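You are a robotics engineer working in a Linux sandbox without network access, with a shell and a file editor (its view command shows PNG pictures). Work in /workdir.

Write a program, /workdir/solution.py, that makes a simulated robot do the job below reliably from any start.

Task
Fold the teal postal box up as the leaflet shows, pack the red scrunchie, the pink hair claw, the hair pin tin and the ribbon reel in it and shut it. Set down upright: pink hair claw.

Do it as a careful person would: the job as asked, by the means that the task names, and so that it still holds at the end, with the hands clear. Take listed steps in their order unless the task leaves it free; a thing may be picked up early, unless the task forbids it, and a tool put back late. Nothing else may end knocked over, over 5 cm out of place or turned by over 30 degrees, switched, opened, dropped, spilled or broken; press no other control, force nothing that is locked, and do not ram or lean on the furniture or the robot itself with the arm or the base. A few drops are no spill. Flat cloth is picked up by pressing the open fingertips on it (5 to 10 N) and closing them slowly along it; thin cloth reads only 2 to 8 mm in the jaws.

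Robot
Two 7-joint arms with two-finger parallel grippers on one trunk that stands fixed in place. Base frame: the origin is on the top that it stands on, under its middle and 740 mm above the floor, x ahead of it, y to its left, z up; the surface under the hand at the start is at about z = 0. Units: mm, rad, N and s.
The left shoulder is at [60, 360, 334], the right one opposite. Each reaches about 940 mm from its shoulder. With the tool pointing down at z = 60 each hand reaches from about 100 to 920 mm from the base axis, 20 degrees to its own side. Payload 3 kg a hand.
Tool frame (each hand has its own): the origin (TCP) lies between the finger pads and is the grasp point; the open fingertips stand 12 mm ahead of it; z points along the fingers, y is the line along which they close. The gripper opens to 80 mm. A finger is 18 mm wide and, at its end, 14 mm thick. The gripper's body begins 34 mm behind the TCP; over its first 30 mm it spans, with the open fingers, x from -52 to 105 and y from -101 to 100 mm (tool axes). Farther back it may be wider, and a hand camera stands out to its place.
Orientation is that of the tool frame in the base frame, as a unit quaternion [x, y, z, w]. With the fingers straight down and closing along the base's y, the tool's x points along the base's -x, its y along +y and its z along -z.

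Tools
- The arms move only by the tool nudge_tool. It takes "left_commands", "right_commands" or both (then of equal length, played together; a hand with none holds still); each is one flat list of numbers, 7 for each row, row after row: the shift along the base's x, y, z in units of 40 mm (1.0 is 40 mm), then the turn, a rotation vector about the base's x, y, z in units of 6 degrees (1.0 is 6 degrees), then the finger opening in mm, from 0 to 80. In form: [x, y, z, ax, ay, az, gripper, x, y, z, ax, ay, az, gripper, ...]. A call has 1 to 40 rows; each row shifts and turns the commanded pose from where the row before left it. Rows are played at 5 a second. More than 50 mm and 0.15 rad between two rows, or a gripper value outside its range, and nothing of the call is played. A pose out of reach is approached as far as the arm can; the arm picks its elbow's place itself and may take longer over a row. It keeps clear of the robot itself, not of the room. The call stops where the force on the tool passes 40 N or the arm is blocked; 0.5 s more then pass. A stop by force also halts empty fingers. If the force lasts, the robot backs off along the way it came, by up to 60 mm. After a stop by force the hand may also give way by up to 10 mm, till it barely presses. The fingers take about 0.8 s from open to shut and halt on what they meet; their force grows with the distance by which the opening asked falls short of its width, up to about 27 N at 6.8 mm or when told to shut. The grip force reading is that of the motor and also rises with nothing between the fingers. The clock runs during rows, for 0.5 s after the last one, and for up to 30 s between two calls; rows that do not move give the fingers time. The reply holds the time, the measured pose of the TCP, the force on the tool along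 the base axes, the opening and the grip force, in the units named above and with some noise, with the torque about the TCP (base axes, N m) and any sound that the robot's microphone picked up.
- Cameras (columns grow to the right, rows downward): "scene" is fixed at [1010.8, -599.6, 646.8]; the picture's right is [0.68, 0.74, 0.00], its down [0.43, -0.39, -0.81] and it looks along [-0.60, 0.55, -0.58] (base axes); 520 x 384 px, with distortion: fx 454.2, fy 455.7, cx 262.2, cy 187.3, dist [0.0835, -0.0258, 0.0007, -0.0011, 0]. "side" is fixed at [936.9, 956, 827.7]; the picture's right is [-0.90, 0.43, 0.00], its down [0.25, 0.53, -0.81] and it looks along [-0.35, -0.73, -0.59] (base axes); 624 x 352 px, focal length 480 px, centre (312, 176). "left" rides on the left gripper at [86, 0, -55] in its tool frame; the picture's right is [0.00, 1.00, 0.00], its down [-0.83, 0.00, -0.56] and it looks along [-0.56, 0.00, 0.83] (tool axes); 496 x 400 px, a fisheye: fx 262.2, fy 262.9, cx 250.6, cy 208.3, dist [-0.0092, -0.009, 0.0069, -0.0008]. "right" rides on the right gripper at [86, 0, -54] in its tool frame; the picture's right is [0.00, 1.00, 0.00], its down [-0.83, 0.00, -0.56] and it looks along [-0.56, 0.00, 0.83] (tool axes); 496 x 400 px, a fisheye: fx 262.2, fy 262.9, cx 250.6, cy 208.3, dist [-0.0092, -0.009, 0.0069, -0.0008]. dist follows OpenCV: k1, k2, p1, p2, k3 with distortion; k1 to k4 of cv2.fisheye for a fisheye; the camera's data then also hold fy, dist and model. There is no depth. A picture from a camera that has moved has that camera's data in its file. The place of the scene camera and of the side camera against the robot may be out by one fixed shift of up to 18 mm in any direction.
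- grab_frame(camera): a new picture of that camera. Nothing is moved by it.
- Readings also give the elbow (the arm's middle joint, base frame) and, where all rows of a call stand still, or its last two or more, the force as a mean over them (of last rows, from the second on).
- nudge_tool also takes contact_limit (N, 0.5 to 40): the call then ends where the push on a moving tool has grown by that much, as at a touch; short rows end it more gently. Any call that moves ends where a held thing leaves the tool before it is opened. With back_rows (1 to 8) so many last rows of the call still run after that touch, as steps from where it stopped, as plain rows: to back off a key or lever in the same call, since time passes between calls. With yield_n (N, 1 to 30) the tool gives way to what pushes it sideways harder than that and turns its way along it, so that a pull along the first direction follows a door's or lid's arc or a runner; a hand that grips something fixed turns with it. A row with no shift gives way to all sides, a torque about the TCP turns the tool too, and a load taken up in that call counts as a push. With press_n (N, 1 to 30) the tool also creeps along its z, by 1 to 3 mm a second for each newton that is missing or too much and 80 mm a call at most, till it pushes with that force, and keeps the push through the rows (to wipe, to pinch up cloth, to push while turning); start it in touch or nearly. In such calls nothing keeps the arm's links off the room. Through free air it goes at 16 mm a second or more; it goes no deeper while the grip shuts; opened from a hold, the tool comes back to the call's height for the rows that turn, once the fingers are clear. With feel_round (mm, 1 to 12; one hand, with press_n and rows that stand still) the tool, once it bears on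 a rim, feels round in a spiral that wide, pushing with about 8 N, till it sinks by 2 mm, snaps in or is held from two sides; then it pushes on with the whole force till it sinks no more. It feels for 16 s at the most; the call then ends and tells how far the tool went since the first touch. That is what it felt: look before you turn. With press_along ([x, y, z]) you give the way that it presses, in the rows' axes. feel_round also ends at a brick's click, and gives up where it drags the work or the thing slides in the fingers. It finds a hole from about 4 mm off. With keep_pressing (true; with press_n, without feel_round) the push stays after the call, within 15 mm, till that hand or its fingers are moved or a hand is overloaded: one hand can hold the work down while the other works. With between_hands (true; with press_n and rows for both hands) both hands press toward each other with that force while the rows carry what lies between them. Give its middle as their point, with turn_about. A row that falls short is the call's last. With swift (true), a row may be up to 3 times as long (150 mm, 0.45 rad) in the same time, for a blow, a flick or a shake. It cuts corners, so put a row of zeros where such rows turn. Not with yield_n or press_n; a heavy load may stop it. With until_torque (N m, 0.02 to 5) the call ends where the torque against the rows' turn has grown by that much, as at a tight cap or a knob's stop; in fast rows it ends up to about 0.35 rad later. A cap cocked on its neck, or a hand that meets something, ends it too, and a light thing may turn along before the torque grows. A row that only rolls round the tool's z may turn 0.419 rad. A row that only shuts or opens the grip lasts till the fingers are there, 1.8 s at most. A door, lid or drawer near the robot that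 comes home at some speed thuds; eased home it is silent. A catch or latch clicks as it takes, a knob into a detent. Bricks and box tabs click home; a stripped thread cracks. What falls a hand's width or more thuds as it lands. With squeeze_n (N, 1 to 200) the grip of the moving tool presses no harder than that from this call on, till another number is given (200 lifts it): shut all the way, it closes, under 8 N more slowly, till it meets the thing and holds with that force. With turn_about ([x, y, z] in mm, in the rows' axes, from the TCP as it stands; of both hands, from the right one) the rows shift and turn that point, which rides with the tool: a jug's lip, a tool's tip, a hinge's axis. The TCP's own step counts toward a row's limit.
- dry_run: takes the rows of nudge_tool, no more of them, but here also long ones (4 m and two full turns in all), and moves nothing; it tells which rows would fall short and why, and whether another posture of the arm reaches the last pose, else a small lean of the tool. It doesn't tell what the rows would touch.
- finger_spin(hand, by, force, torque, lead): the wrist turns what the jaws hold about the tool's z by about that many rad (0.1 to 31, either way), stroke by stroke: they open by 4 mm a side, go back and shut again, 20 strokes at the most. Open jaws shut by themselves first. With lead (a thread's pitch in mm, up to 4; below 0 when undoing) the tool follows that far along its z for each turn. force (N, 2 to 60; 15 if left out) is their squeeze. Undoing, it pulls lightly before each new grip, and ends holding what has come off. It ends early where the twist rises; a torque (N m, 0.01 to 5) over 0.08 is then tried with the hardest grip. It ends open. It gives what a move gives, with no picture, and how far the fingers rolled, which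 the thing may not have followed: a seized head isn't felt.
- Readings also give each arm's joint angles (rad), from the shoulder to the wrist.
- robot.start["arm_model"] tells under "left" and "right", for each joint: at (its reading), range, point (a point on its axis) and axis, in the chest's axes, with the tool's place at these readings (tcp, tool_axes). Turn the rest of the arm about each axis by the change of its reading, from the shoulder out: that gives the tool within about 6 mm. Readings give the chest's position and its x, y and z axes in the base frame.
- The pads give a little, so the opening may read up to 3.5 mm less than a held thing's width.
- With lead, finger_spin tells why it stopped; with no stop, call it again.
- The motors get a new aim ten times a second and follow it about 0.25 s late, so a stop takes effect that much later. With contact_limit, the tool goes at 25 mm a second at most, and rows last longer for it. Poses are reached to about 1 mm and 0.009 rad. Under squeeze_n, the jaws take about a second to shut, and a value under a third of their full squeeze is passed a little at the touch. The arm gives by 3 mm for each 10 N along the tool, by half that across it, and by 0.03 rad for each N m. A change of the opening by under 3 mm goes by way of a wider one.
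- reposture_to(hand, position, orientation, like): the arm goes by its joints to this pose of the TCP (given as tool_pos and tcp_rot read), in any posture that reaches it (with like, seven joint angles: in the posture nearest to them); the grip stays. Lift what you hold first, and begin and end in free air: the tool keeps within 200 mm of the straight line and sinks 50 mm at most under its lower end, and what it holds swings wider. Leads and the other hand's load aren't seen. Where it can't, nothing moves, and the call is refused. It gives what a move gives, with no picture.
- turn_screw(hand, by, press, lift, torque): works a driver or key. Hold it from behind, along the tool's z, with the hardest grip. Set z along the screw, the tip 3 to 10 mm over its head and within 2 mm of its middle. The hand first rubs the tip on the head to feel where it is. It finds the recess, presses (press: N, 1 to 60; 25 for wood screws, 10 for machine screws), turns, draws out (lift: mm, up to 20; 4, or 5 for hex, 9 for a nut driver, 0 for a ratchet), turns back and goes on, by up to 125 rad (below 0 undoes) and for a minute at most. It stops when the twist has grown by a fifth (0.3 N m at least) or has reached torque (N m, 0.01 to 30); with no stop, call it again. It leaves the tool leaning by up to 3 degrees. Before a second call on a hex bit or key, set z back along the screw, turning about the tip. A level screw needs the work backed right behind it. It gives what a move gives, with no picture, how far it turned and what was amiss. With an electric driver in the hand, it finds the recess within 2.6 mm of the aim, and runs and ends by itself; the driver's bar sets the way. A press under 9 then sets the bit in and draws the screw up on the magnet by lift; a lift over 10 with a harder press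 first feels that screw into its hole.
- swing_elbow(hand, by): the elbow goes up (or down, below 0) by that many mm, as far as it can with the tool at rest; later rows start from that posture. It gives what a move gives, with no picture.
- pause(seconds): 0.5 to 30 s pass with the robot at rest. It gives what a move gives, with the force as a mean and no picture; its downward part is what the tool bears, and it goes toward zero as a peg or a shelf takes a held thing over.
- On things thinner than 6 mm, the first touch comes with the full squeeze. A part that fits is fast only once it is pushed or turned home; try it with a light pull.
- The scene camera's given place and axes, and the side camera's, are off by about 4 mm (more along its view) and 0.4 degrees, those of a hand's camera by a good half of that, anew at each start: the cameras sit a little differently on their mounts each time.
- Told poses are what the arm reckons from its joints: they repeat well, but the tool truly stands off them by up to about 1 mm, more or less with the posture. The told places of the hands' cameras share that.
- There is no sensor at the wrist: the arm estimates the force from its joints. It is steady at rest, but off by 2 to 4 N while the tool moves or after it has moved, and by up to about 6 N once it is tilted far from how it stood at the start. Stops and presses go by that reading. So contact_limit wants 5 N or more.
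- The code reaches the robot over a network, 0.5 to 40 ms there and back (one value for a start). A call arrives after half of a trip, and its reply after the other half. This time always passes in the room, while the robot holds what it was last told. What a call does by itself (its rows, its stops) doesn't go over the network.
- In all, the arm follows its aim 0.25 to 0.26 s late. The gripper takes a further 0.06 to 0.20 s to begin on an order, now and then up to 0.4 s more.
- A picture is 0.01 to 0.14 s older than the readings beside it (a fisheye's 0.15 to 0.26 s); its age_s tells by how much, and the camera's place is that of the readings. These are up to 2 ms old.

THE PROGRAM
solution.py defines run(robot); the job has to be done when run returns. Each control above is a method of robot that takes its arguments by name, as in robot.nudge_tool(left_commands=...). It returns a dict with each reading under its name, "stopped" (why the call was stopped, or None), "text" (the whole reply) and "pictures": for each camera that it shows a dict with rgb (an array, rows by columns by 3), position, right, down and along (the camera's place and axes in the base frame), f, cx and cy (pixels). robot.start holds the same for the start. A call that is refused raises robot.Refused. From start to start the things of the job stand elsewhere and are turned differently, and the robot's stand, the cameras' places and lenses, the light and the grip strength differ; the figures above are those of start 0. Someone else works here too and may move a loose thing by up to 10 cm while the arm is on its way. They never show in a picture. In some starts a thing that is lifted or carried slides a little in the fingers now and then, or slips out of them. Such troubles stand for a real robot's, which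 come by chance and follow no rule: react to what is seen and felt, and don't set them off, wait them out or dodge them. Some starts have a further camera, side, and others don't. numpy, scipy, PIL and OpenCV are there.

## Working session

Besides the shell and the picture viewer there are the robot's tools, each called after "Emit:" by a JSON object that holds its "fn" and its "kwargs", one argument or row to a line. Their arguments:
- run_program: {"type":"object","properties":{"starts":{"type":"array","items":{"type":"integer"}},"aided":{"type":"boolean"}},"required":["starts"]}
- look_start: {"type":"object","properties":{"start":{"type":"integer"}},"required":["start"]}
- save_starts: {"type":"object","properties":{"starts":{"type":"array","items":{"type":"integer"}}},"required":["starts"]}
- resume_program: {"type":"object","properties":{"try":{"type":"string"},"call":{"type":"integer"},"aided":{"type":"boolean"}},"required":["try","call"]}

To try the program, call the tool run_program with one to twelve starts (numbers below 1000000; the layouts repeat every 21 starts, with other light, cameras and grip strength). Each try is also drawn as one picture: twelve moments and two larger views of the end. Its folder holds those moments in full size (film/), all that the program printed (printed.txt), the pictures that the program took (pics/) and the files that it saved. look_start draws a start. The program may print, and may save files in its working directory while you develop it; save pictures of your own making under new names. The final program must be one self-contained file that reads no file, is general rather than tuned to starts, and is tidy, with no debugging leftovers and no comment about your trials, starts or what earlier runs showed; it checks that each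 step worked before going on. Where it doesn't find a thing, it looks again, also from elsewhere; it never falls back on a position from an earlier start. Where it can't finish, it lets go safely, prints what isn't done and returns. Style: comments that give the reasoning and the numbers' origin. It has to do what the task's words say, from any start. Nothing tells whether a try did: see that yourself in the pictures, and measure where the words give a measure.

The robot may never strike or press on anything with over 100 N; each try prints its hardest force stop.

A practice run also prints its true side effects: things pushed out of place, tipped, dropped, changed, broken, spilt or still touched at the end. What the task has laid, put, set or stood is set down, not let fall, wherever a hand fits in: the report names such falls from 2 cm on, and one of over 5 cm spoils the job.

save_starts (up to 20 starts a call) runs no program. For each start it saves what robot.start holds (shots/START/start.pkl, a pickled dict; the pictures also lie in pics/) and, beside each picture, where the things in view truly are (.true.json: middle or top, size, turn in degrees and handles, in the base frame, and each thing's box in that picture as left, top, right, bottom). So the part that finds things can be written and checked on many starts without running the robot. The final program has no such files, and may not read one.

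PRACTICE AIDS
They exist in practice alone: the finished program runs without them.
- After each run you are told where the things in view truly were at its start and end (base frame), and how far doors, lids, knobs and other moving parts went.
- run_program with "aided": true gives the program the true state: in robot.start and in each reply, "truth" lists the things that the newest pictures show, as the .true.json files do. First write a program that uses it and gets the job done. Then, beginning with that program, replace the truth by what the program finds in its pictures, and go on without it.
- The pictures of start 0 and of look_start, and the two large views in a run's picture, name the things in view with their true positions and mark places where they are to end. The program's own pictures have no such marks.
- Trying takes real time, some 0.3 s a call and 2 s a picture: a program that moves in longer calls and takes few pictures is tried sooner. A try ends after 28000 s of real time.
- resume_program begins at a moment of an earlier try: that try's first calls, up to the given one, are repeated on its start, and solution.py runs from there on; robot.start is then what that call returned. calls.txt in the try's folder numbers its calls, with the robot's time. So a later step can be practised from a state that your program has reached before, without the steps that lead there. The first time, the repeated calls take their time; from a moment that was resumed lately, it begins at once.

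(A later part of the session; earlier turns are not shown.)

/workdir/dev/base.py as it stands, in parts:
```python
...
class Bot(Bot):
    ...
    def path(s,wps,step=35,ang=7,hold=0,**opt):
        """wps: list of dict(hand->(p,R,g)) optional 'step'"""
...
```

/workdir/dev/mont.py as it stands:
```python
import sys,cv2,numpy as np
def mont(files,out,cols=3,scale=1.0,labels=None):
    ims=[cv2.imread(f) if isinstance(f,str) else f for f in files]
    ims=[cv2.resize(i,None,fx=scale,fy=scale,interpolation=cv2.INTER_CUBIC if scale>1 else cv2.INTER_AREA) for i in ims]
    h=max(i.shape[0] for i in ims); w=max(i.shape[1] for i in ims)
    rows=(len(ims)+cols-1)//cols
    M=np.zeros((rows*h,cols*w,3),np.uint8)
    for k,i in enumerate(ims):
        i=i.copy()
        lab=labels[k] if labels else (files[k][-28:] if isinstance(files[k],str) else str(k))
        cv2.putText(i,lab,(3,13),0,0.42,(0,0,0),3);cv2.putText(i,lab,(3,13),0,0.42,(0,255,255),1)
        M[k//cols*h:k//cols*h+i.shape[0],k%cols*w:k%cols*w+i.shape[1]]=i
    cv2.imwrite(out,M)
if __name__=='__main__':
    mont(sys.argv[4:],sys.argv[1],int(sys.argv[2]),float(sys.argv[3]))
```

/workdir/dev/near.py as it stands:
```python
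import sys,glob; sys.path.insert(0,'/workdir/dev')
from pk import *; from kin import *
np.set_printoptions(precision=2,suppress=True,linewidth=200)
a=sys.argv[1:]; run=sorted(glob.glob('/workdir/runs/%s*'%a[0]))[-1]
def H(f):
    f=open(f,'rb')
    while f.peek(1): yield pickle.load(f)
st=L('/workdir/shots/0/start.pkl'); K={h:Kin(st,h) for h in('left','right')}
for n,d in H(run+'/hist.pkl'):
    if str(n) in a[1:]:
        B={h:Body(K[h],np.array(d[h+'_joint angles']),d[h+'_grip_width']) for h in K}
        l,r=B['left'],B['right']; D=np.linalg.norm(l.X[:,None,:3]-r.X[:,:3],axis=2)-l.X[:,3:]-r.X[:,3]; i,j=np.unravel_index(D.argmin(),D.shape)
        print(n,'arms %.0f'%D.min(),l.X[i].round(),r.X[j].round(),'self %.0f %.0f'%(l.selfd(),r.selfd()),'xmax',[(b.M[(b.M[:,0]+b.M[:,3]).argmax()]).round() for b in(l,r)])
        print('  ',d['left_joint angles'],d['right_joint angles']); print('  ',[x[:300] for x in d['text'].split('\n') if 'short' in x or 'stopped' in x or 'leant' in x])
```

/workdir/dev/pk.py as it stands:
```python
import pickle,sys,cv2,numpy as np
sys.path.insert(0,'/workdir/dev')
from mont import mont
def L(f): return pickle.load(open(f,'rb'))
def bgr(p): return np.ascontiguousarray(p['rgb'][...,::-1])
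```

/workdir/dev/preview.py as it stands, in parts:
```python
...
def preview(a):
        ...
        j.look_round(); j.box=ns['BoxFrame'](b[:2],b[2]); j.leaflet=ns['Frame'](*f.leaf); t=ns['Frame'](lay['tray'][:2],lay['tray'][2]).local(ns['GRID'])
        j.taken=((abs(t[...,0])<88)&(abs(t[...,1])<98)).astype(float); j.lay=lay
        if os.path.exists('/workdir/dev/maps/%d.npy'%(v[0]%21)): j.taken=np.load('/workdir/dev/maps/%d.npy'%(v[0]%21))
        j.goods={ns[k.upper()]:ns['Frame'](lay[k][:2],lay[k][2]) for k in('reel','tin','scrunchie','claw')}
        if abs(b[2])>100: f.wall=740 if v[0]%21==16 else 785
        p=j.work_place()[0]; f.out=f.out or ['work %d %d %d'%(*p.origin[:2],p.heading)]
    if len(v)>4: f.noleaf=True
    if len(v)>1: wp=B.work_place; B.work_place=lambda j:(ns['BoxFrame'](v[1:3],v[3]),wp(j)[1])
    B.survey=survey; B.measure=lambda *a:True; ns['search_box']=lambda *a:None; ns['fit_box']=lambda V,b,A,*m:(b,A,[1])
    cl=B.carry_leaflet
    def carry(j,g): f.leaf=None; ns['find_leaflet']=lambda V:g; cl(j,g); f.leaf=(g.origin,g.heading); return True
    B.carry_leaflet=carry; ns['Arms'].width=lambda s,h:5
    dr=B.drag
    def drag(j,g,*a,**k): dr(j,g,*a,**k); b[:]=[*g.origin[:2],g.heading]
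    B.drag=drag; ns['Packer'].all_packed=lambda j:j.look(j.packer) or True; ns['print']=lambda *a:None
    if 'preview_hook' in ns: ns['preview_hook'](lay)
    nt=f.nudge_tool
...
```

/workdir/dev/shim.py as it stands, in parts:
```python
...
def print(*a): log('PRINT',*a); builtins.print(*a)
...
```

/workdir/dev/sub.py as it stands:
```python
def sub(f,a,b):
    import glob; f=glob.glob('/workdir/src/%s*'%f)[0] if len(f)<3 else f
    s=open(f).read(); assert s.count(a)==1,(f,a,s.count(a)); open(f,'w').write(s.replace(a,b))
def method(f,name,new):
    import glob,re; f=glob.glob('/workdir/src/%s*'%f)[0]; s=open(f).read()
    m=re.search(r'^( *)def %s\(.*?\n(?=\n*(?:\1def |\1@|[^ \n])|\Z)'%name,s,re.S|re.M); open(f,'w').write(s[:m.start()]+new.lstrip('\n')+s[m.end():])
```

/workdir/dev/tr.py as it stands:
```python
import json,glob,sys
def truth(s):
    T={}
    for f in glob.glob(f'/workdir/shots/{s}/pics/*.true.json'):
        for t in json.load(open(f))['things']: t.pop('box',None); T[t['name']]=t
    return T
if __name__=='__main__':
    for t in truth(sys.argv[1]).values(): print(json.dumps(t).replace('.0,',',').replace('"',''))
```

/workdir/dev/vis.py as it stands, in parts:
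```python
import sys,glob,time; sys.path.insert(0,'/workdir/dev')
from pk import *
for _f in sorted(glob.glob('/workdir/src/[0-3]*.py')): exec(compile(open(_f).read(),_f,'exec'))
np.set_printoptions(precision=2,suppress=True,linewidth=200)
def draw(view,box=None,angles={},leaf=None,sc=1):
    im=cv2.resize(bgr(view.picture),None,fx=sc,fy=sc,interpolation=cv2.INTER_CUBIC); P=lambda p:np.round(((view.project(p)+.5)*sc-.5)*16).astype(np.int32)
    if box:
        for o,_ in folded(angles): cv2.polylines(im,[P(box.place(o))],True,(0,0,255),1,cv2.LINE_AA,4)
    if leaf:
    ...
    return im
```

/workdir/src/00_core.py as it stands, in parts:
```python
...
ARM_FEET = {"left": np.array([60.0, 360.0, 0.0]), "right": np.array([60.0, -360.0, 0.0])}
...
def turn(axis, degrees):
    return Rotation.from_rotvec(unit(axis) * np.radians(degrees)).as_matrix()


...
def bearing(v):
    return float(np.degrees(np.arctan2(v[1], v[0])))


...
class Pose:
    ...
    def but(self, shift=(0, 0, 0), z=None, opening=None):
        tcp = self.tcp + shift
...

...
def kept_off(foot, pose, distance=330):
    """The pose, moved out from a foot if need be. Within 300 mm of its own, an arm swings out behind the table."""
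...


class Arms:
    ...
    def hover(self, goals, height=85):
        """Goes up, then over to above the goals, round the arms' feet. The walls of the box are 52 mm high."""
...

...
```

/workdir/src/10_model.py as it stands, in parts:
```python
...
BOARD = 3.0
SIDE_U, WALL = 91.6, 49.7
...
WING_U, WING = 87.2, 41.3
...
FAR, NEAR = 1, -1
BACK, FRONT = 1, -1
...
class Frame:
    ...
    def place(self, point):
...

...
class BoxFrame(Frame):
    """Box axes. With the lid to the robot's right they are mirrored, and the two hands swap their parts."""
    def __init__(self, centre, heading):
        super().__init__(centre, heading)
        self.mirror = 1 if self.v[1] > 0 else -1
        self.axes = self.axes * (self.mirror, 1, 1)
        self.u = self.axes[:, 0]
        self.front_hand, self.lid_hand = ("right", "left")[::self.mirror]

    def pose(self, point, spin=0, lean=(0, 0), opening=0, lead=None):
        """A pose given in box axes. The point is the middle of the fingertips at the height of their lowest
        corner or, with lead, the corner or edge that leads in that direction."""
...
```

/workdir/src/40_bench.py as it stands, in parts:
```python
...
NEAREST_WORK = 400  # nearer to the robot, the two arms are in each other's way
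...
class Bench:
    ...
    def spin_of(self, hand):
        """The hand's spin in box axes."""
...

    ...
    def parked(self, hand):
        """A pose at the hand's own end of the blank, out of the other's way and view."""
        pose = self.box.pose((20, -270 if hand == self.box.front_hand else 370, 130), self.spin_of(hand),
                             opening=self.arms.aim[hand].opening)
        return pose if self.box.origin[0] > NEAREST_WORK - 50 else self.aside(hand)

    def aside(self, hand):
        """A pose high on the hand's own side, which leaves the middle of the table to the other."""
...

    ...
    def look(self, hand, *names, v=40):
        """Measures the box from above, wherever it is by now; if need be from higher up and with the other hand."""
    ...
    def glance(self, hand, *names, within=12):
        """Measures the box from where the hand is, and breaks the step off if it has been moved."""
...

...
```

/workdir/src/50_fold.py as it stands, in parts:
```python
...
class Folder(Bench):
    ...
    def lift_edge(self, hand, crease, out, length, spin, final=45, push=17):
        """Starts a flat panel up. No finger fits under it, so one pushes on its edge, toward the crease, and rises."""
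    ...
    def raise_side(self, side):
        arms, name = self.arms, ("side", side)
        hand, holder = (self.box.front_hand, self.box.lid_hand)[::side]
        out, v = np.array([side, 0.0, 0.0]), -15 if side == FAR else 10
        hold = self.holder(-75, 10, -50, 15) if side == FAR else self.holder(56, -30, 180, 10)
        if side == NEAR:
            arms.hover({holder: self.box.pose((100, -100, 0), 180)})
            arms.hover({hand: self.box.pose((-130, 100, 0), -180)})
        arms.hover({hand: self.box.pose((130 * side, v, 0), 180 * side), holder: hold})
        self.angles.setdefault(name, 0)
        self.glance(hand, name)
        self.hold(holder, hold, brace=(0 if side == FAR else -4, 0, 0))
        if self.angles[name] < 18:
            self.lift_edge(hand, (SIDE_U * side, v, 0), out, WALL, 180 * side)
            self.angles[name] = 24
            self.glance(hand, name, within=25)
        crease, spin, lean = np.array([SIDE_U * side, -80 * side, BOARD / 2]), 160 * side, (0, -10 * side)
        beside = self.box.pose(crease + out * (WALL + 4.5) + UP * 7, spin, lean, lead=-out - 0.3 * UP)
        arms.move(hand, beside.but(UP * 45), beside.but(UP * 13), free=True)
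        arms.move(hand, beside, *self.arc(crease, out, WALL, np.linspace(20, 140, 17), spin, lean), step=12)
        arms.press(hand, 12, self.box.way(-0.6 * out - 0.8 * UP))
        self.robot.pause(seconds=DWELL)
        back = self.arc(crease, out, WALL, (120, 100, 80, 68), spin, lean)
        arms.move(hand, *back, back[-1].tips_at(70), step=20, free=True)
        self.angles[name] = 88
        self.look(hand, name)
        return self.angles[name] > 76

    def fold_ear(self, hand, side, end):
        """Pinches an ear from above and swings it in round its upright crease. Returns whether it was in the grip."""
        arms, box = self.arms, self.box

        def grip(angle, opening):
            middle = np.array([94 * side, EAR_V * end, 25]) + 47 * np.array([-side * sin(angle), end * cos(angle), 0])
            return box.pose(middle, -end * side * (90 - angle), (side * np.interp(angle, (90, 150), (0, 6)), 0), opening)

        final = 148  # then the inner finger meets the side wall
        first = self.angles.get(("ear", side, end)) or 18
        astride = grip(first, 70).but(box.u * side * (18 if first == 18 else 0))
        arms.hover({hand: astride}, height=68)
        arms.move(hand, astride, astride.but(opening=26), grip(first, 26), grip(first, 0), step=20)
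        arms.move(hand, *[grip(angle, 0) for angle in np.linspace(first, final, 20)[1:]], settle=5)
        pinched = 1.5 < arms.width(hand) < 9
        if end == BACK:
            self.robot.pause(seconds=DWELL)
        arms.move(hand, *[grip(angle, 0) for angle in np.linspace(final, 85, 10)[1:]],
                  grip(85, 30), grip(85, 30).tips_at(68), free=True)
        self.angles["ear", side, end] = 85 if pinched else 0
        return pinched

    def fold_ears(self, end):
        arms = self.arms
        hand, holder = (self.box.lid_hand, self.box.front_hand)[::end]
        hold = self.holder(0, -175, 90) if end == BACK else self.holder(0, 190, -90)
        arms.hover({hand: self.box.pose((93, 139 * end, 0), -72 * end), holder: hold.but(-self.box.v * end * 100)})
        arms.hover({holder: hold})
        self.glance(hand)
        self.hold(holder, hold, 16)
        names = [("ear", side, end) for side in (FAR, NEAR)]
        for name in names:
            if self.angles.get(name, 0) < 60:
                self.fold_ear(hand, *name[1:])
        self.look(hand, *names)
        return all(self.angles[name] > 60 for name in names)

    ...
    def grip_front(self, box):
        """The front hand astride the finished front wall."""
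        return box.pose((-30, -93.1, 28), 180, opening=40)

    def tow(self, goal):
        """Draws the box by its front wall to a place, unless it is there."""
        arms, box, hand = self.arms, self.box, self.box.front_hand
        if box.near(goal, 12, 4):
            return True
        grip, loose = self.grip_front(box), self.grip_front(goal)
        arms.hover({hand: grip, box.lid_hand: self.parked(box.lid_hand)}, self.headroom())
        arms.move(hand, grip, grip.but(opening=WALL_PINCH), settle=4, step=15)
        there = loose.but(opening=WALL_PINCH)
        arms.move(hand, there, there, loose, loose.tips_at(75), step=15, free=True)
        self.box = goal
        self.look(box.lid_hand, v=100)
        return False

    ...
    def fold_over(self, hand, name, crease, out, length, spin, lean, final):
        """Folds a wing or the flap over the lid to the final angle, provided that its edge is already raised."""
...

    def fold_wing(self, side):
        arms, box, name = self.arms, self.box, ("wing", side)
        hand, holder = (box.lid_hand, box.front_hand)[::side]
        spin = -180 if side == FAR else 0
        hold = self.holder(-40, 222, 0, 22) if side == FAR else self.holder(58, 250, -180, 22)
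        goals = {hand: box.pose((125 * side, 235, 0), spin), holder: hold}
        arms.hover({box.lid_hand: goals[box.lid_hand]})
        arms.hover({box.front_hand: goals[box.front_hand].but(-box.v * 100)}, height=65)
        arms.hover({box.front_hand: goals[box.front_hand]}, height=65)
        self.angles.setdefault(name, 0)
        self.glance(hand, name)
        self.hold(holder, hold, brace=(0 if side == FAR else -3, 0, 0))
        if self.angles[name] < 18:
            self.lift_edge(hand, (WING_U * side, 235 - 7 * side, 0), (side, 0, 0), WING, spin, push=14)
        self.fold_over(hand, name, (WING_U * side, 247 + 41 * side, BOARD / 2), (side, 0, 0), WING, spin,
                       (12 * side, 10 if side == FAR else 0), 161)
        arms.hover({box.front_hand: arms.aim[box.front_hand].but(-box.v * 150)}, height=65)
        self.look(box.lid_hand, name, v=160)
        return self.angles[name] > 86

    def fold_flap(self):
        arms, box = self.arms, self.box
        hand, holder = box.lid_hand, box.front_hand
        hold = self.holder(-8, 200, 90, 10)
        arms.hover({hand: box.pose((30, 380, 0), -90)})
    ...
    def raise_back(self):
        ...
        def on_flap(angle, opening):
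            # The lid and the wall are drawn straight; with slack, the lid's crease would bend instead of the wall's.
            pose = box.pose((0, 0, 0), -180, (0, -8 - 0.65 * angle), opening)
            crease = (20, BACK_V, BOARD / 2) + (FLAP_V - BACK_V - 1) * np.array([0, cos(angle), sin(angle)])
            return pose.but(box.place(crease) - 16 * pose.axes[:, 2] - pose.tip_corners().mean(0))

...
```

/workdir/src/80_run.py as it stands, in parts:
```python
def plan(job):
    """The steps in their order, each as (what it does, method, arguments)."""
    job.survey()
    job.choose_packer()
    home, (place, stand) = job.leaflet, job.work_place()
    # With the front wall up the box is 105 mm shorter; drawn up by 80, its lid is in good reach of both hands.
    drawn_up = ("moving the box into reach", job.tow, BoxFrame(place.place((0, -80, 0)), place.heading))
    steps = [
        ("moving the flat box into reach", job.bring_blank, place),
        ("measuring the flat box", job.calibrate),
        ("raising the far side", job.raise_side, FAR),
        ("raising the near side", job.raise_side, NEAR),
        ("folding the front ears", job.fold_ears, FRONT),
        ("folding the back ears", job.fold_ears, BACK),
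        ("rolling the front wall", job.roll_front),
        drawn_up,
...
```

```bash
cd /workdir && sed -i "s/ns\['search_box'\]=lambda \*a:None;/ns['search_box']=lambda *a:None; ns['search_angle']=lambda *a:90;/" dev/preview.py; time ARMS=15 J3=0.4 python3 dev/preview.py 5 8 19 19,430,-60,25,1 8,450,60,-25,1 16
```

```text
5 t=525 work 525 73 5 nearside:raise_side arms=10@948; nearside:hold arms=10@891; fronears:fold_ear rj7=0@980; backears:fold_ear lj7=0@980; fronwall:square_sides arms=13@1074; fronwall:roll_front arms=-19@1042; fronwall:hold arms=-19@891; fronwall:seat_tabs arms=-6@1084; fronwall:rock_palm arms=-6@1112; backwall:crimp_ear arms=-17@1198; thelid:shut arms=8@1263
8 t=524 work 555 119 -41 fronears:fold_ear rj7=0@979 rREACH=-1@979; fronwall:square_sides arms=13@1074; fronwall:roll_front arms=-19@1042; fronwall:hold arms=-19@891; fronwall:seat_tabs arms=-6@1102; fronwall:rock_palm arms=-6@1112; nearwing:fold_wing arms=-48@1154 rREACH=-1@1146 rj7=0@1154; nearwing:hold arms=-48@894; nearwing:lift_edge rREACH=-1@907 arms=-48@907; nearwing:fold_over rREACH=-1@1128 arms=-48@1128; nearwing:view_box lj7=3@721 rj7=0@721; farwing:fold_wing rj7=0@1154 arms=-7@1154 rREACH=-1@1146 rstretch=0@1154; farwing:hold rREACH=-1@891 arms=11@891; farwing:lift_edge arms=-46@908; farwing:fold_over arms=-74@1131 lREACH=-1@1128 lstretch=0@1131; farwing:view_box lj7=3@721 rj7=0@721; theflap:fold_flap arms=3@1164; theflap:hold arms=8@891; theflap:lift_edge arms=1@919; backwall:crimp_ear arms=-17@1198; thelid:shut rj5=0@1258 arms=-22@1263; thelid:view_box rj5=0@721 arms=-16@721 rREACH=-1@721
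19 t=527 work 485 -57 46 intoreac:view_box lREACH=-1@721 rj7=0@721; flatbox:view_box lREACH=-1@721 lj4=4@721; farside:raise_side arms=-8@948 lREACH=-1@948 lj4=0@948; farside:hold arms=-2@891; farside:lift_edge arms=-6@919; farside:view_box lREACH=-1@721; nearside:raise_side lREACH=-1@947 lj4=0@947 arms=-4@948; nearside:hold arms=-28@894; nearside:lift_edge arms=-10@907; nearside:view_box arms=0@721; fronears:fold_ears lj4=3@994; fronears:view_box lj4=0@721 lREACH=-1@721; backears:fold_ears lREACH=-1@994 lj4=2@994; backears:fold_ear lj7=0@981 lpole=5@979 lREACH=-1@979; fronwall:roll_front arms=-20@1042 rj7=0@1034; fronwall:square_sides arms=13@1074; fronwall:hold arms=-23@891; fronwall:seat_tabs arms=-6@1084; fronwall:rock_palm arms=-9@1112; intoreac:tow lj4=1@1062 lREACH=-1@1062; theflap:fold_flap lj4=0@1162 arms=-11@1172; theflap:lift_edge lj4=0@925; theflap:fold_over lREACH=-1@1128 arms=-30@1132 lj4=1@1128 lj5=0@1131; theflap:view_box lj5=0@721 lREACH=-1@721; backwall:raise_back lREACH=-1@1214 lj5=0@1234 arms=7@1234; backwall:crimp_ear lj5=0@1197 lREACH=-1@1197; backwall:push_lid_u
19,430,-60,25,1 t=528 work 430 -60 25 intoreac:view_box lj4=0@721 lREACH=-1@721; flatbox:view_box lREACH=-1@721 lj4=1@721; farside:raise_side arms=4@948 lREACH=-1@948 lj4=0@948; farside:view_box lj4=0@721 lREACH=-1@721; nearside:raise_side lREACH=-1@947 lj4=1@947 arms=7@948; nearside:hold arms=1@894; nearside:lift_edge arms=8@919; nearside:view_box arms=13@721; fronears:fold_ears lj4=2@994 lREACH=-1@994; fronears:view_box lj4=0@721 lREACH=-1@721; backears:fold_ears lREACH=-1@994 lj4=3@994; backears:fold_ear lj7=0@981 lREACH=-1@979; fronwall:roll_front rj7=0@1034 arms=-19@1042; fronwall:square_sides arms=13@1074; fronwall:hold arms=-19@891; fronwall:seat_tabs arms=-6@1105; fronwall:rock_palm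 arms=-6@1112; intoreac:tow lj4=2@1062 lREACH=-1@1062; nearwing:fold_over rj7=3@1128; farwing:hold rj7=0@891; theflap:fold_flap lj4=1@1162; theflap:lift_edge lj4=1@925; theflap:fold_over lREACH=-1@1128 lj4=2@1128; theflap:view_box lj4=1@721; backwall:raise_back lj4=1@1234; backwall:crimp_ear arms=-17@1198; backwall:push_lid_up lj4=0@1184 lelbow=-15@1184 lREACH=-1@1184; backwall:view_box lj4=3@721 l
8,450,60,-25,1 t=527 work 450 60 -25 nearside:raise_side lj7=2@959; fronears:fold_ear rj7=0@981 rREACH=-1@979; fronwall:square_sides arms=13@1074; fronwall:roll_front arms=-19@1042; fronwall:hold arms=-19@891; fronwall:seat_tabs arms=-6@1084; fronwall:rock_palm arms=-6@1112; intoreac:view_box rj4=4@721 rREACH=-1@721; nearwing:fold_wing rREACH=-1@1145 rj4=1@1145 rj7=5@1154; nearwing:hold arms=9@894; nearwing:lift_edge arms=12@925; nearwing:fold_over rj7=5@1128; nearwing:view_box rj4=2@721 rREACH=-1@721; farwing:fold_wing rREACH=-1@1145 rj4=4@1145 rj7=0@1154 arms=12@1146; farwing:hold rj7=3@891; farwing:lift_edge arms=7@919; farwing:view_box rj7=0@721 rj4=1@721 rREACH=-1@721; theflap:fold_flap rREACH=-1@1163 rj4=2@1163; theflap:view_box rj4=4@721 rREACH=-1@721; backwall:raise_back rREACH=-1@1214 rj4=0@1214; backwall:crimp_ear arms=-17@1198; thelid:shut relbow=-14@1256 rj4=3@1257 arms=3@1263; thelid:view_box rj4=5@721 relbow=-17@721
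16 t=630 work 435 -50 180 nearside:raise_side rj7=0@959 rREACH=-1@959; fronears:fold_ear lj7=0@979; backears:fold_ear rj7=0@980; fronwall:roll_front arms=3@1034; fronwall:square_sides arms=13@1074; fronwall:hold arms=11@891; thelid:shut arms=8@1263; leafplac:view_box lpole=1@721; leafback:carry_leaflet lelbow=-7@858
real	0m23.354s
user	0m43.412s
sys	0m0.139s
```

```bash
cd /workdir && python3 dev/near.py 086 11 17; python3 dev/near.py 082_start0 163 165 174; cat dev/maps.py; ls dev/maps; ls -d runs/*start8 runs/*start19; python3 - <<'E'
import sys; sys.path.insert(0,'dev')
from tr import truth
for s in (8,19):
    T={}
    for k in (s,s+21):
        try: T.update(truth(k))
        except Exception as e: pass
    print(s,{n:(t.get('centre'),t.get('size'),t.get('yaw')) for n,t in T.items() if 'pivot' not in t})
E
```

```text
11 arms -11 [483. -13. 163.  24.] [488. -24. 165.   0.] self 258 261 xmax [array([538.,  11.,  95.,   0.]), array([ 610., -132.,  108.,    0.])]
   [0.147, 0.536, 0.485, 2.327, -0.656, 0.408, -0.344] [0.009, 0.494, 0.41, 2.347, -0.511, 0.386, -2.33]
   []
17 arms 34 [510.  10.  95.   0.] [508. -23. 100.   0.] self 379 261 xmax [array([712.,  19., 141.,   0.]), array([ 610., -132.,  108.,    0.])]
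   [0.063, 0.801, 0.485, 1.82, -0.569, 0.665, -0.646] [0.009, 0.494, 0.41, 2.347, -0.513, 0.386, -2.332]
   []
163 arms -14 [566.  63. 144.  24.] [566.  53. 144.   0.] self 301 356 xmax [array([622.,  85., 122.,   0.]), array([685., -58., 106.,   0.])]
   [0.374, 0.552, 0.105, 2.262, -0.171, 0.339, -0.93] [0.211, 0.672, 0.323, 1.979, -0.379, 0.548, -2.363]
   []
165 arms -14 [567.  63. 143.  24.] [566.  53. 144.   0.] self 302 356 xmax [array([623.,  85.,  75.,   0.]), array([685., -58., 106.,   0.])]
   [0.374, 0.559, 0.103, 2.258, -0.175, 0.333, -0.929] [0.211, 0.672, 0.323, 1.979, -0.379, 0.548, -2.365]
   []
174 arms -8 [581.  51. 140.  18.] [584.  42. 144.   0.] self 302 354 xmax [array([624.,  89.,  50.,   0.]), array([690., -69.,  90.,   0.])]
   [0.365, 0.56, 0.11, 2.258, -0.171, 0.325, -0.937] [0.213, 0.709, 0.293, 1.977, -0.433, 0.496, -2.342]
   []
exec(open('/workdir/dev/vis.py').read()); exec(open('/workdir/src/40_bench.py').read())
import os; ims=[]; os.makedirs('/workdir/dev/maps',exist_ok=True)
for r in sys.argv[1:]:
  for d in sorted(glob.glob('/workdir/runs/%s*'%r)):
    s=int(d.split('start')[1])%21; j=Bench.__new__(Bench); j.mounts={h:np.zeros(6) for h in HANDS}; j.goods=None
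    j.look_round=lambda sh:[View(L(f)[0],j.mounts[f.split('_')[-1][:-4]]) for f in sorted(glob.glob(d+'/s0*.pkl'))[:4]]
    t=time.time(); j.survey(); np.save('/workdir/dev/maps/%d.npy'%s,j.taken)
    im=cv2.cvtColor((255-j.taken*150).astype(np.uint8),8); P=lambda p:np.round(cells(p)).astype(np.int32)
    for x in range(0,1001,200): cv2.line(im,tuple(P((x,-1100))),tuple(P((x,1100))),(190,190,190))
    for y in range(-1000,1001,200): cv2.line(im,tuple(P((-400,y))),tuple(P((1300,y))),(190,190,190) if y else (0,0,0))
    for o,_ in folded({}): cv2.polylines(im,[P(j.box.place(o))],True,(160,160,0))
    cv2.polylines(im,[P(j.leaflet.place([(-210,-96,0),(210,-96,0),(210,96,0),(-210,96,0)]))],True,(255,0,0))
    for g in j.goods.values(): cv2.circle(im,tuple(P(g.origin)),4,(0,0,255))
    for f in ARM_FEET.values(): cv2.circle(im,tuple(P(f)),16,(0,150,0))
    im=np.ascontiguousarray(im[30:320,30:410]); cv2.putText(im,str(s),(3,20),0,.7,(0,0,255),2); ims.append(im)
while len(ims)%3: ims.append(ims[0]*0)
cv2.imwrite('/workdir/tmp/a.png',np.vstack([np.hstack(ims[i:i+3]) for i in range(0,len(ims),3)]))
0.npy
1.npy
12.npy
16.npy
19.npy
2.npy
3.npy
5.npy
6.npy
7.npy
8.npy
9.npy
runs/065_start19
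runs/065_start8
runs/073_start19
runs/073_start8
8 {'teal postal box': ([536.0, 65.0, 2.0], [183.0, 193.0, 3.0], -48.0), 'red scrunchie': ([340.0, -91.0, 14.0], None, None), 'teal postal box inside': (None, [156.0, 156.0], -48.0), 'pink hair claw': ([282.0, -149.0, 19.0], [45.0, 24.0, 29.0], 45.0), 'hair pin tin': ([219.0, -86.0, 14.0], [46.0, 46.0, 20.0], 45.0), 'ribbon reel': ([276.0, -28.0, 15.0], [46.0, 46.0, 22.0], 45.0), 'box leaflet': ([331.0, 374.0, 133.0], [420.0, 193.0, 265.0], 49.0)}
19 {'teal postal box': ([490.0, -102.0, 2.0], [183.0, 193.0, 3.0], 48.0), 'red scrunchie': ([670.0, -343.0, 14.0], None, None), 'teal postal box inside': (None, [156.0, 156.0], 48.0), 'pink hair claw': ([708.0, -416.0, 19.0], [45.0, 24.0, 29.0], 118.0), 'hair pin tin': ([628.0, -458.0, 14.0], [46.0, 46.0, 20.0], 118.0), 'ribbon reel': ([590.0, -385.0, 15.0], [46.0, 46.0, 22.0], 118.0), 'order tray': ([649.0, -401.0, 6.0], [170.0, 190.0, 12.0], 118.0)}
```

```bash
cd /workdir && python3 dev/maps.py 073_start8 073_start19 084_start11 && python3 - <<'E'
import cv2,numpy as np,glob,sys; sys.path.insert(0,'dev')
from pk import *
a=cv2.resize(cv2.imread('tmp/a.png'),(1984,505),interpolation=cv2.INTER_LINEAR)
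rows=[np.hstack([bgr(L(f)[0]) for f in sorted(glob.glob('runs/073_start%d/s0*.pkl'%s))[:4]]) for s in (8,19)]
cv2.imwrite('tmp/a.png',np.vstack([a]+rows))
E
```

```text
(no output)
```

View /workdir/tmp/a.png

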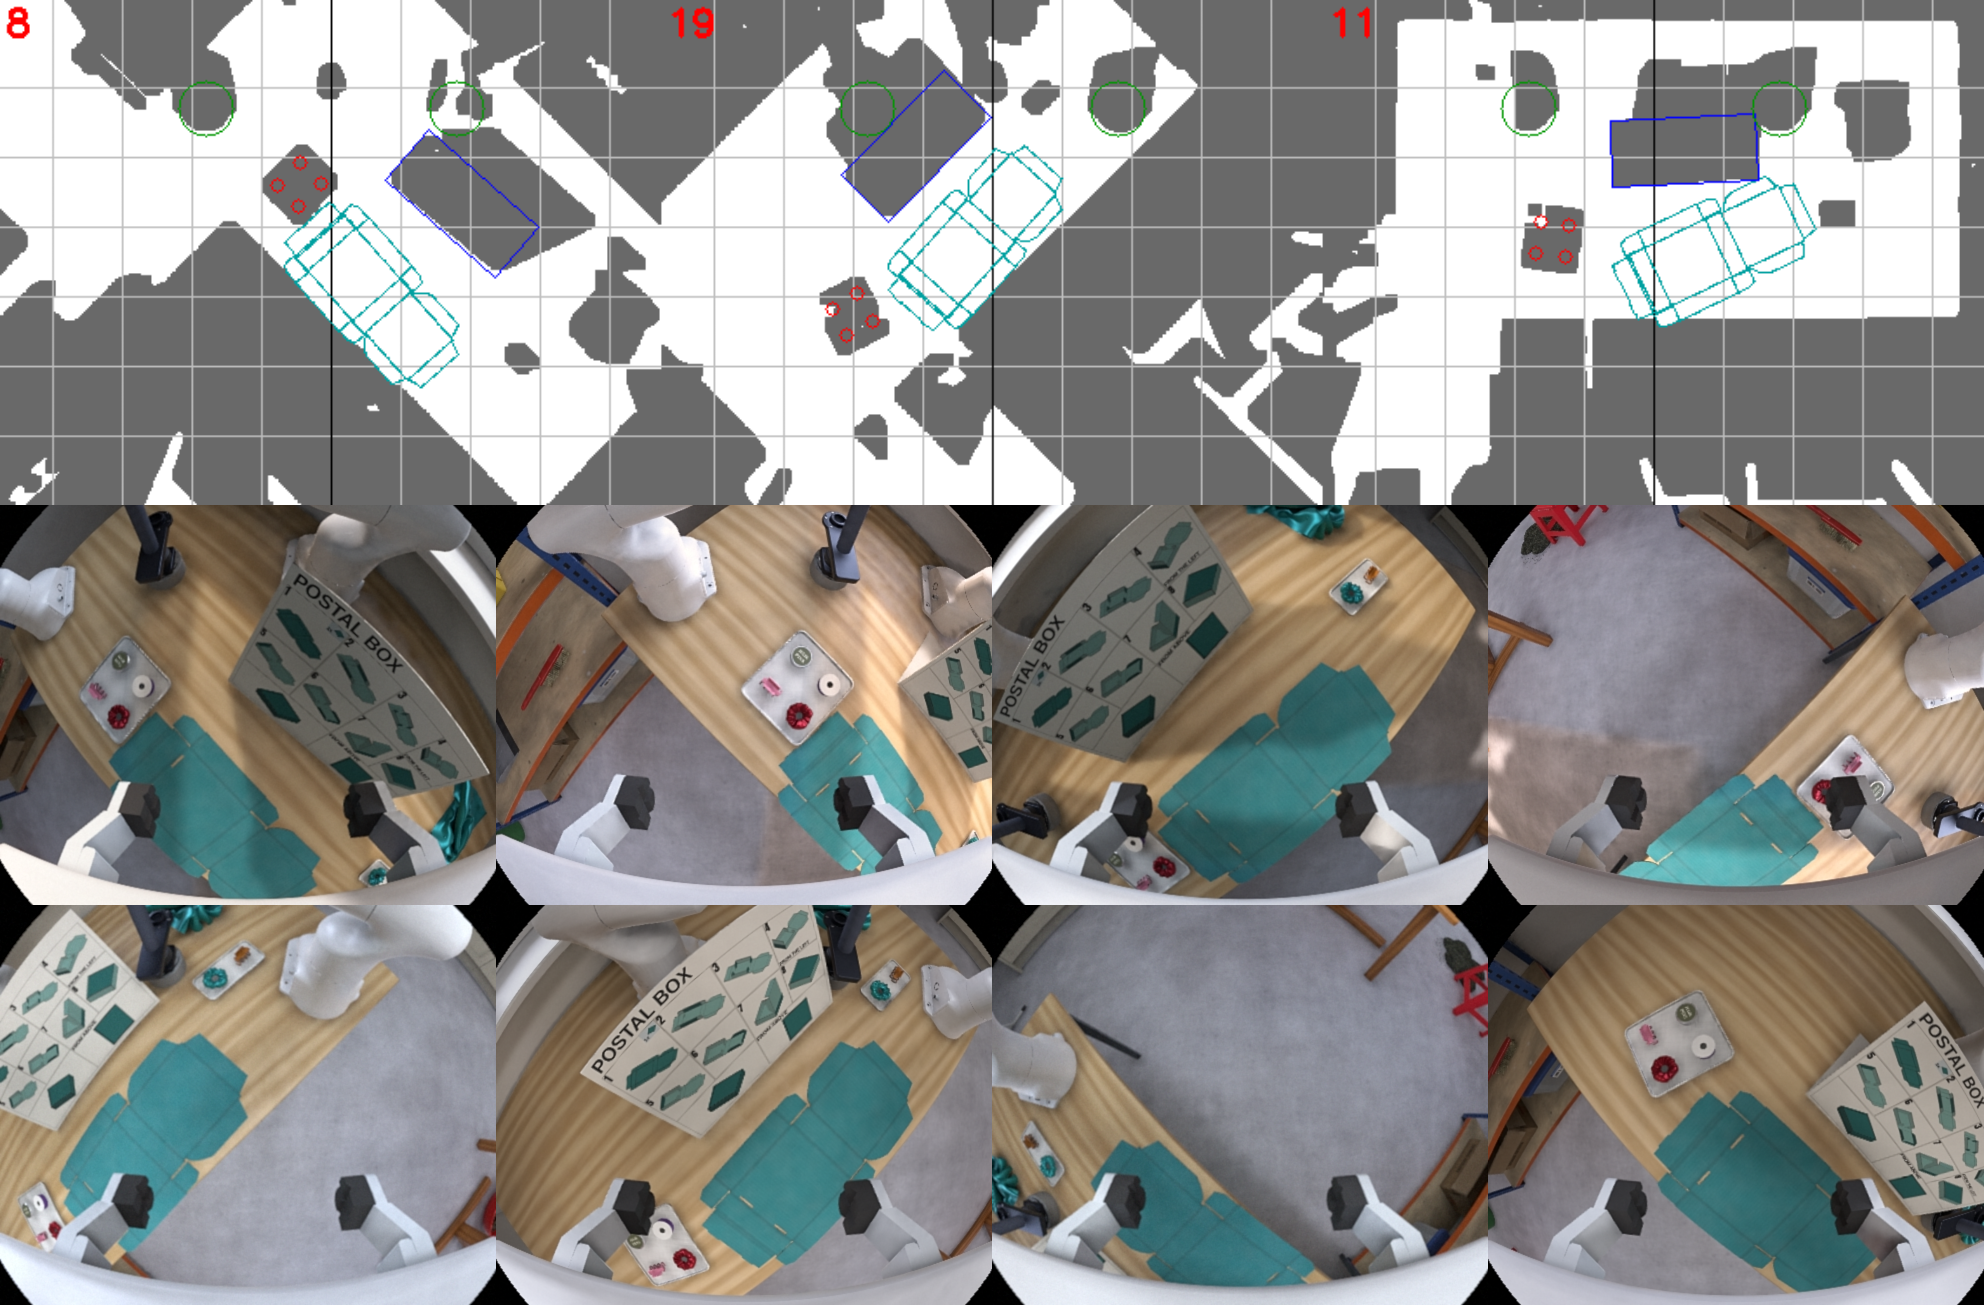

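```bash
cd /workdir && cp -r src tmp/src_before_skew && python3 - <<'E'
import sys; sys.path.insert(0,'dev')
from sub import *
sub('10','''        self.front_hand, self.lid_hand = ("right", "left")[::self.mirror]
''','''        self.front_hand, self.lid_hand = ("right", "left")[::self.mirror]
        # Where the robot stands askew, one arm reaches the box from the near side and the other from this end of it.
        self.skew = int(np.clip(round(bearing(self.u) * self.mirror / 50), FRONT, BACK))
''')
sub('40','''        pose = self.box.pose((20, -270 if hand == self.box.front_hand else 370, 130), self.spin_of(hand),
                             opening=self.arms.aim[hand].opening)
        return pose if self.box.origin[0] > NEAREST_WORK - 50 else self.aside(hand)
''','''        box, end = self.box, FRONT if hand == self.box.front_hand else BACK
        pose = box.pose((220 if box.skew == end else 20, 50 + 320 * end, 130), self.spin_of(hand),
                        opening=self.arms.aim[hand].opening)
        return kept_off(ARM_FEET[hand], pose) if box.origin[0] > NEAREST_WORK - 50 else self.aside(hand)
''')
sub('50','''        hand, holder = (self.box.front_hand, self.box.lid_hand)[::side]
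        out, v = np.array([side, 0.0, 0.0]), -15 if side == FAR else 10
        hold = self.holder(-75, 10, -50, 15) if side == FAR else self.holder(56, -30, 180, 10)
        if side == NEAR:
            arms.hover({holder: self.box.pose((100, -100, 0), 180)})
            arms.hover({hand: self.box.pose((-130, 100, 0), -180)})
        arms.hover({hand: self.box.pose((130 * side, v, 0), 180 * side), holder: hold})
''','''        # An arm that comes from the near side takes the near part; the hands' poses are then mirrored end for end.
        way = -1 if self.box.skew == BACK else 1
        hand, holder = (self.box.front_hand, self.box.lid_hand)[::side * way]
        out, v = np.array([side, 0.0, 0.0]), way * (-15 if side == FAR else 10)
        hold = self.holder(-75, 10 * way, -50 * way, 15) if side == FAR else self.holder(56, -30 * way, 180 * way, 10)
        if side == NEAR:
            arms.hover({holder: self.box.pose((100, -100 * way, 0), 180 * way)})
            arms.hover({hand: self.box.pose((-130, 100 * way, 0), -180 * way)})
        way *= side
        arms.hover({hand: self.box.pose((130 * side, v, 0), 180 * way), holder: hold})
''')
sub('50','out, WALL, 180 * side)','out, WALL, 180 * way)')
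sub('50','-80 * side, BOARD / 2]), 160 * side, (0, -10 * side)','-80 * way, BOARD / 2]), 160 * way, (0, -10 * way)')
sub('50','''    def fold_ear(self, hand, side, end):''','''    def along_box(self, end):
        """The spin, with the fingers closing along v, that leaves the wrist of this end's hand room to turn."""
        return -180 * end if self.box.skew == end else 0

    def fold_ear(self, hand, side, end):''')
sub('50','''            return box.pose(middle, -end * side * (90 - angle), (side * np.interp(angle, (90, 150), (0, 6)), 0), opening)
''','''            lean = (side * np.interp(angle, (90, 150), (0, 6)), 0)
            return box.pose(middle, self.along_box(end) - end * side * (90 - angle), lean, opening)
''')
sub('50','''        arms.hover({hand: self.box.pose((93, 139 * end, 0), -72 * end), holder: hold.but(-self.box.v * end * 100)})
''','''        arms.hover({hand: self.box.pose((93, 139 * end, 0), self.along_box(end) - 72 * end),
                    holder: kept_off(ARM_FEET[holder], hold.but(-self.box.v * end * 100))})
''')
sub('50','return box.pose((-30, -93.1, 28), 180, opening=40)','return box.pose((-30, -93.1, 28), 0 if box.skew == BACK else 180, opening=40)')
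method('50','fold_wing','''
    def fold_wing(self, side):
        arms, box, name = self.arms, self.box, ("wing", side)
        way = -1 if box.skew == FRONT else 1  # as for the sides
        far_hand, near_hand = (box.lid_hand, box.front_hand)[::way]
        hand, holder = (far_hand, near_hand)[::side]
        spin, middle = -180 * way if side == FAR else 0, 235
        hold = (self.holder(-40, middle - 13 * way, 0, 22) if side == FAR else
                self.holder(58, middle + 15 * way, -180 * way, 22))
        goals = {hand: box.pose((125 * side, middle, 0), spin), holder: hold}
        arms.hover({far_hand: goals[far_hand]})
        arms.hover({near_hand: goals[near_hand].but(-box.v * 100 * way)}, height=65)
        arms.hover({near_hand: goals[near_hand]}, height=65)
        self.angles.setdefault(name, 0)
        self.glance(hand, name)
        self.hold(holder, hold, brace=(0 if side == FAR else -3, 0, 0))
        if self.angles[name] < 18:
            self.lift_edge(hand, (WING_U * side, middle - 7 * side * way, 0), (side, 0, 0), WING, spin, push=14)
        self.fold_over(hand, name, (WING_U * side, 247 + 41 * side * way, BOARD / 2), (side, 0, 0), WING, spin,
                       (12 * side, 10 * way if side == FAR else 0), 161)
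        arms.hover({near_hand: arms.aim[near_hand].but(-box.v * 150 * way)}, height=65)
        self.look(far_hand, name, v=160)
        return self.angles[name] > 86
''')
sub('50','pose = box.pose((0, 0, 0), -180, (0, -8 - 0.65 * angle), opening)','pose = box.pose((0, 0, 0), 0 if box.skew == FRONT else -180, (0, -8 - 0.65 * angle), opening)')
sub('50','        self.look(box.lid_hand, v=100)\n','        self.look(hand if box.skew == FRONT else box.lid_hand, v=100)\n')
sub('80','''    # With the front wall up the box is 105 mm shorter; drawn up by 80, its lid is in good reach of both hands.
    drawn_up = ("moving the box into reach", job.tow, BoxFrame(place.place((0, -80, 0)), place.heading))
''','''    # Rolling the front wall frees 150 mm of table. Drawn into it, the box has its lid in good reach of both hands.
    drawn_up = ("moving the box into reach", job.tow, BoxFrame(place.place((0, -125 if place.skew else -80, 0)), place.heading))
''')
E
sh dev/mk < tmp/body; time ARMS=5 J3=0.4 python3 dev/preview.py 8 19
```

```text
8 t=516 work 552 115 -41 fronwall:hold arms=-19@894; fronwall:roll_front arms=-19@1054; fronwall:seat_tabs arms=-6@1114; fronwall:rock_palm arms=-6@1124; nearwing:fold_wing arms=-9@1159; nearwing:hold rstretch=-3@894; nearwing:view_box rstretch=-9@724 rREACH=-1@724; farwing:fold_wing rREACH=-1@1159 rstretch=-10@1159; farwing:lift_edge rREACH=-1@910; farwing:fold_over rstretch=-14@1140 rj4=1@1140 rREACH=-1@1140; farwing:view_box rREACH=-1@724; theflap:fold_flap rREACH=-1@1178; theflap:hold rREACH=-1@894; theflap:view_box rREACH=-1@724 arms=-25@724; backwall:raise_back arms=-100@1237 rREACH=-1@1229; backwall:crimp_ear arms=-97@1212; backwall:push_lid_up arms=-78@1200; backwall:view_box rREACH=-1@724; thelid:shut rREACH=-1@1271 arms=-57@1276; thelid:push_lid_up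 arms=-78@1200; thelid:view_box rREACH=-1@724 arms=-55@724
19 t=537 work 485 -57 46 fronwall:roll_front rj7=0@1046 arms=-20@1054; fronwall:hold arms=-23@894; fronwall:seat_tabs arms=-6@1096; fronwall:rock_palm arms=-9@1124; theflap:fold_over lj4=0@1140 lREACH=-1@1140 lj6=0@1143; theflap:view_box lpole=-10@724; backwall:crimp_ear arms=-43@1213; backwall:raise_back arms=-9@1240 lj7=0@1249 lREACH=-1@1249; backwall:push_lid_up lj4=0@1200 lelbow=3@1199 lREACH=-1@1199 arms=-15@1200 lj6=0@1200; backwall:view_box lREACH=-1@724; thelid:push_lid_up lREACH=-1@1199 lj7=0@1199 lelbow=-102@1200 lj2=0@1200; thelid:shut lj2=0@1276 lelbow=-102@1276 lj1=0@1276 lREACH=-1@1276; thelid:view_box lREACH=-1@724 lj1=0@724 lelbow=-102@724 lj2=0@724
real	0m8.146s
user	0m15.428s
sys	0m0.109s
```

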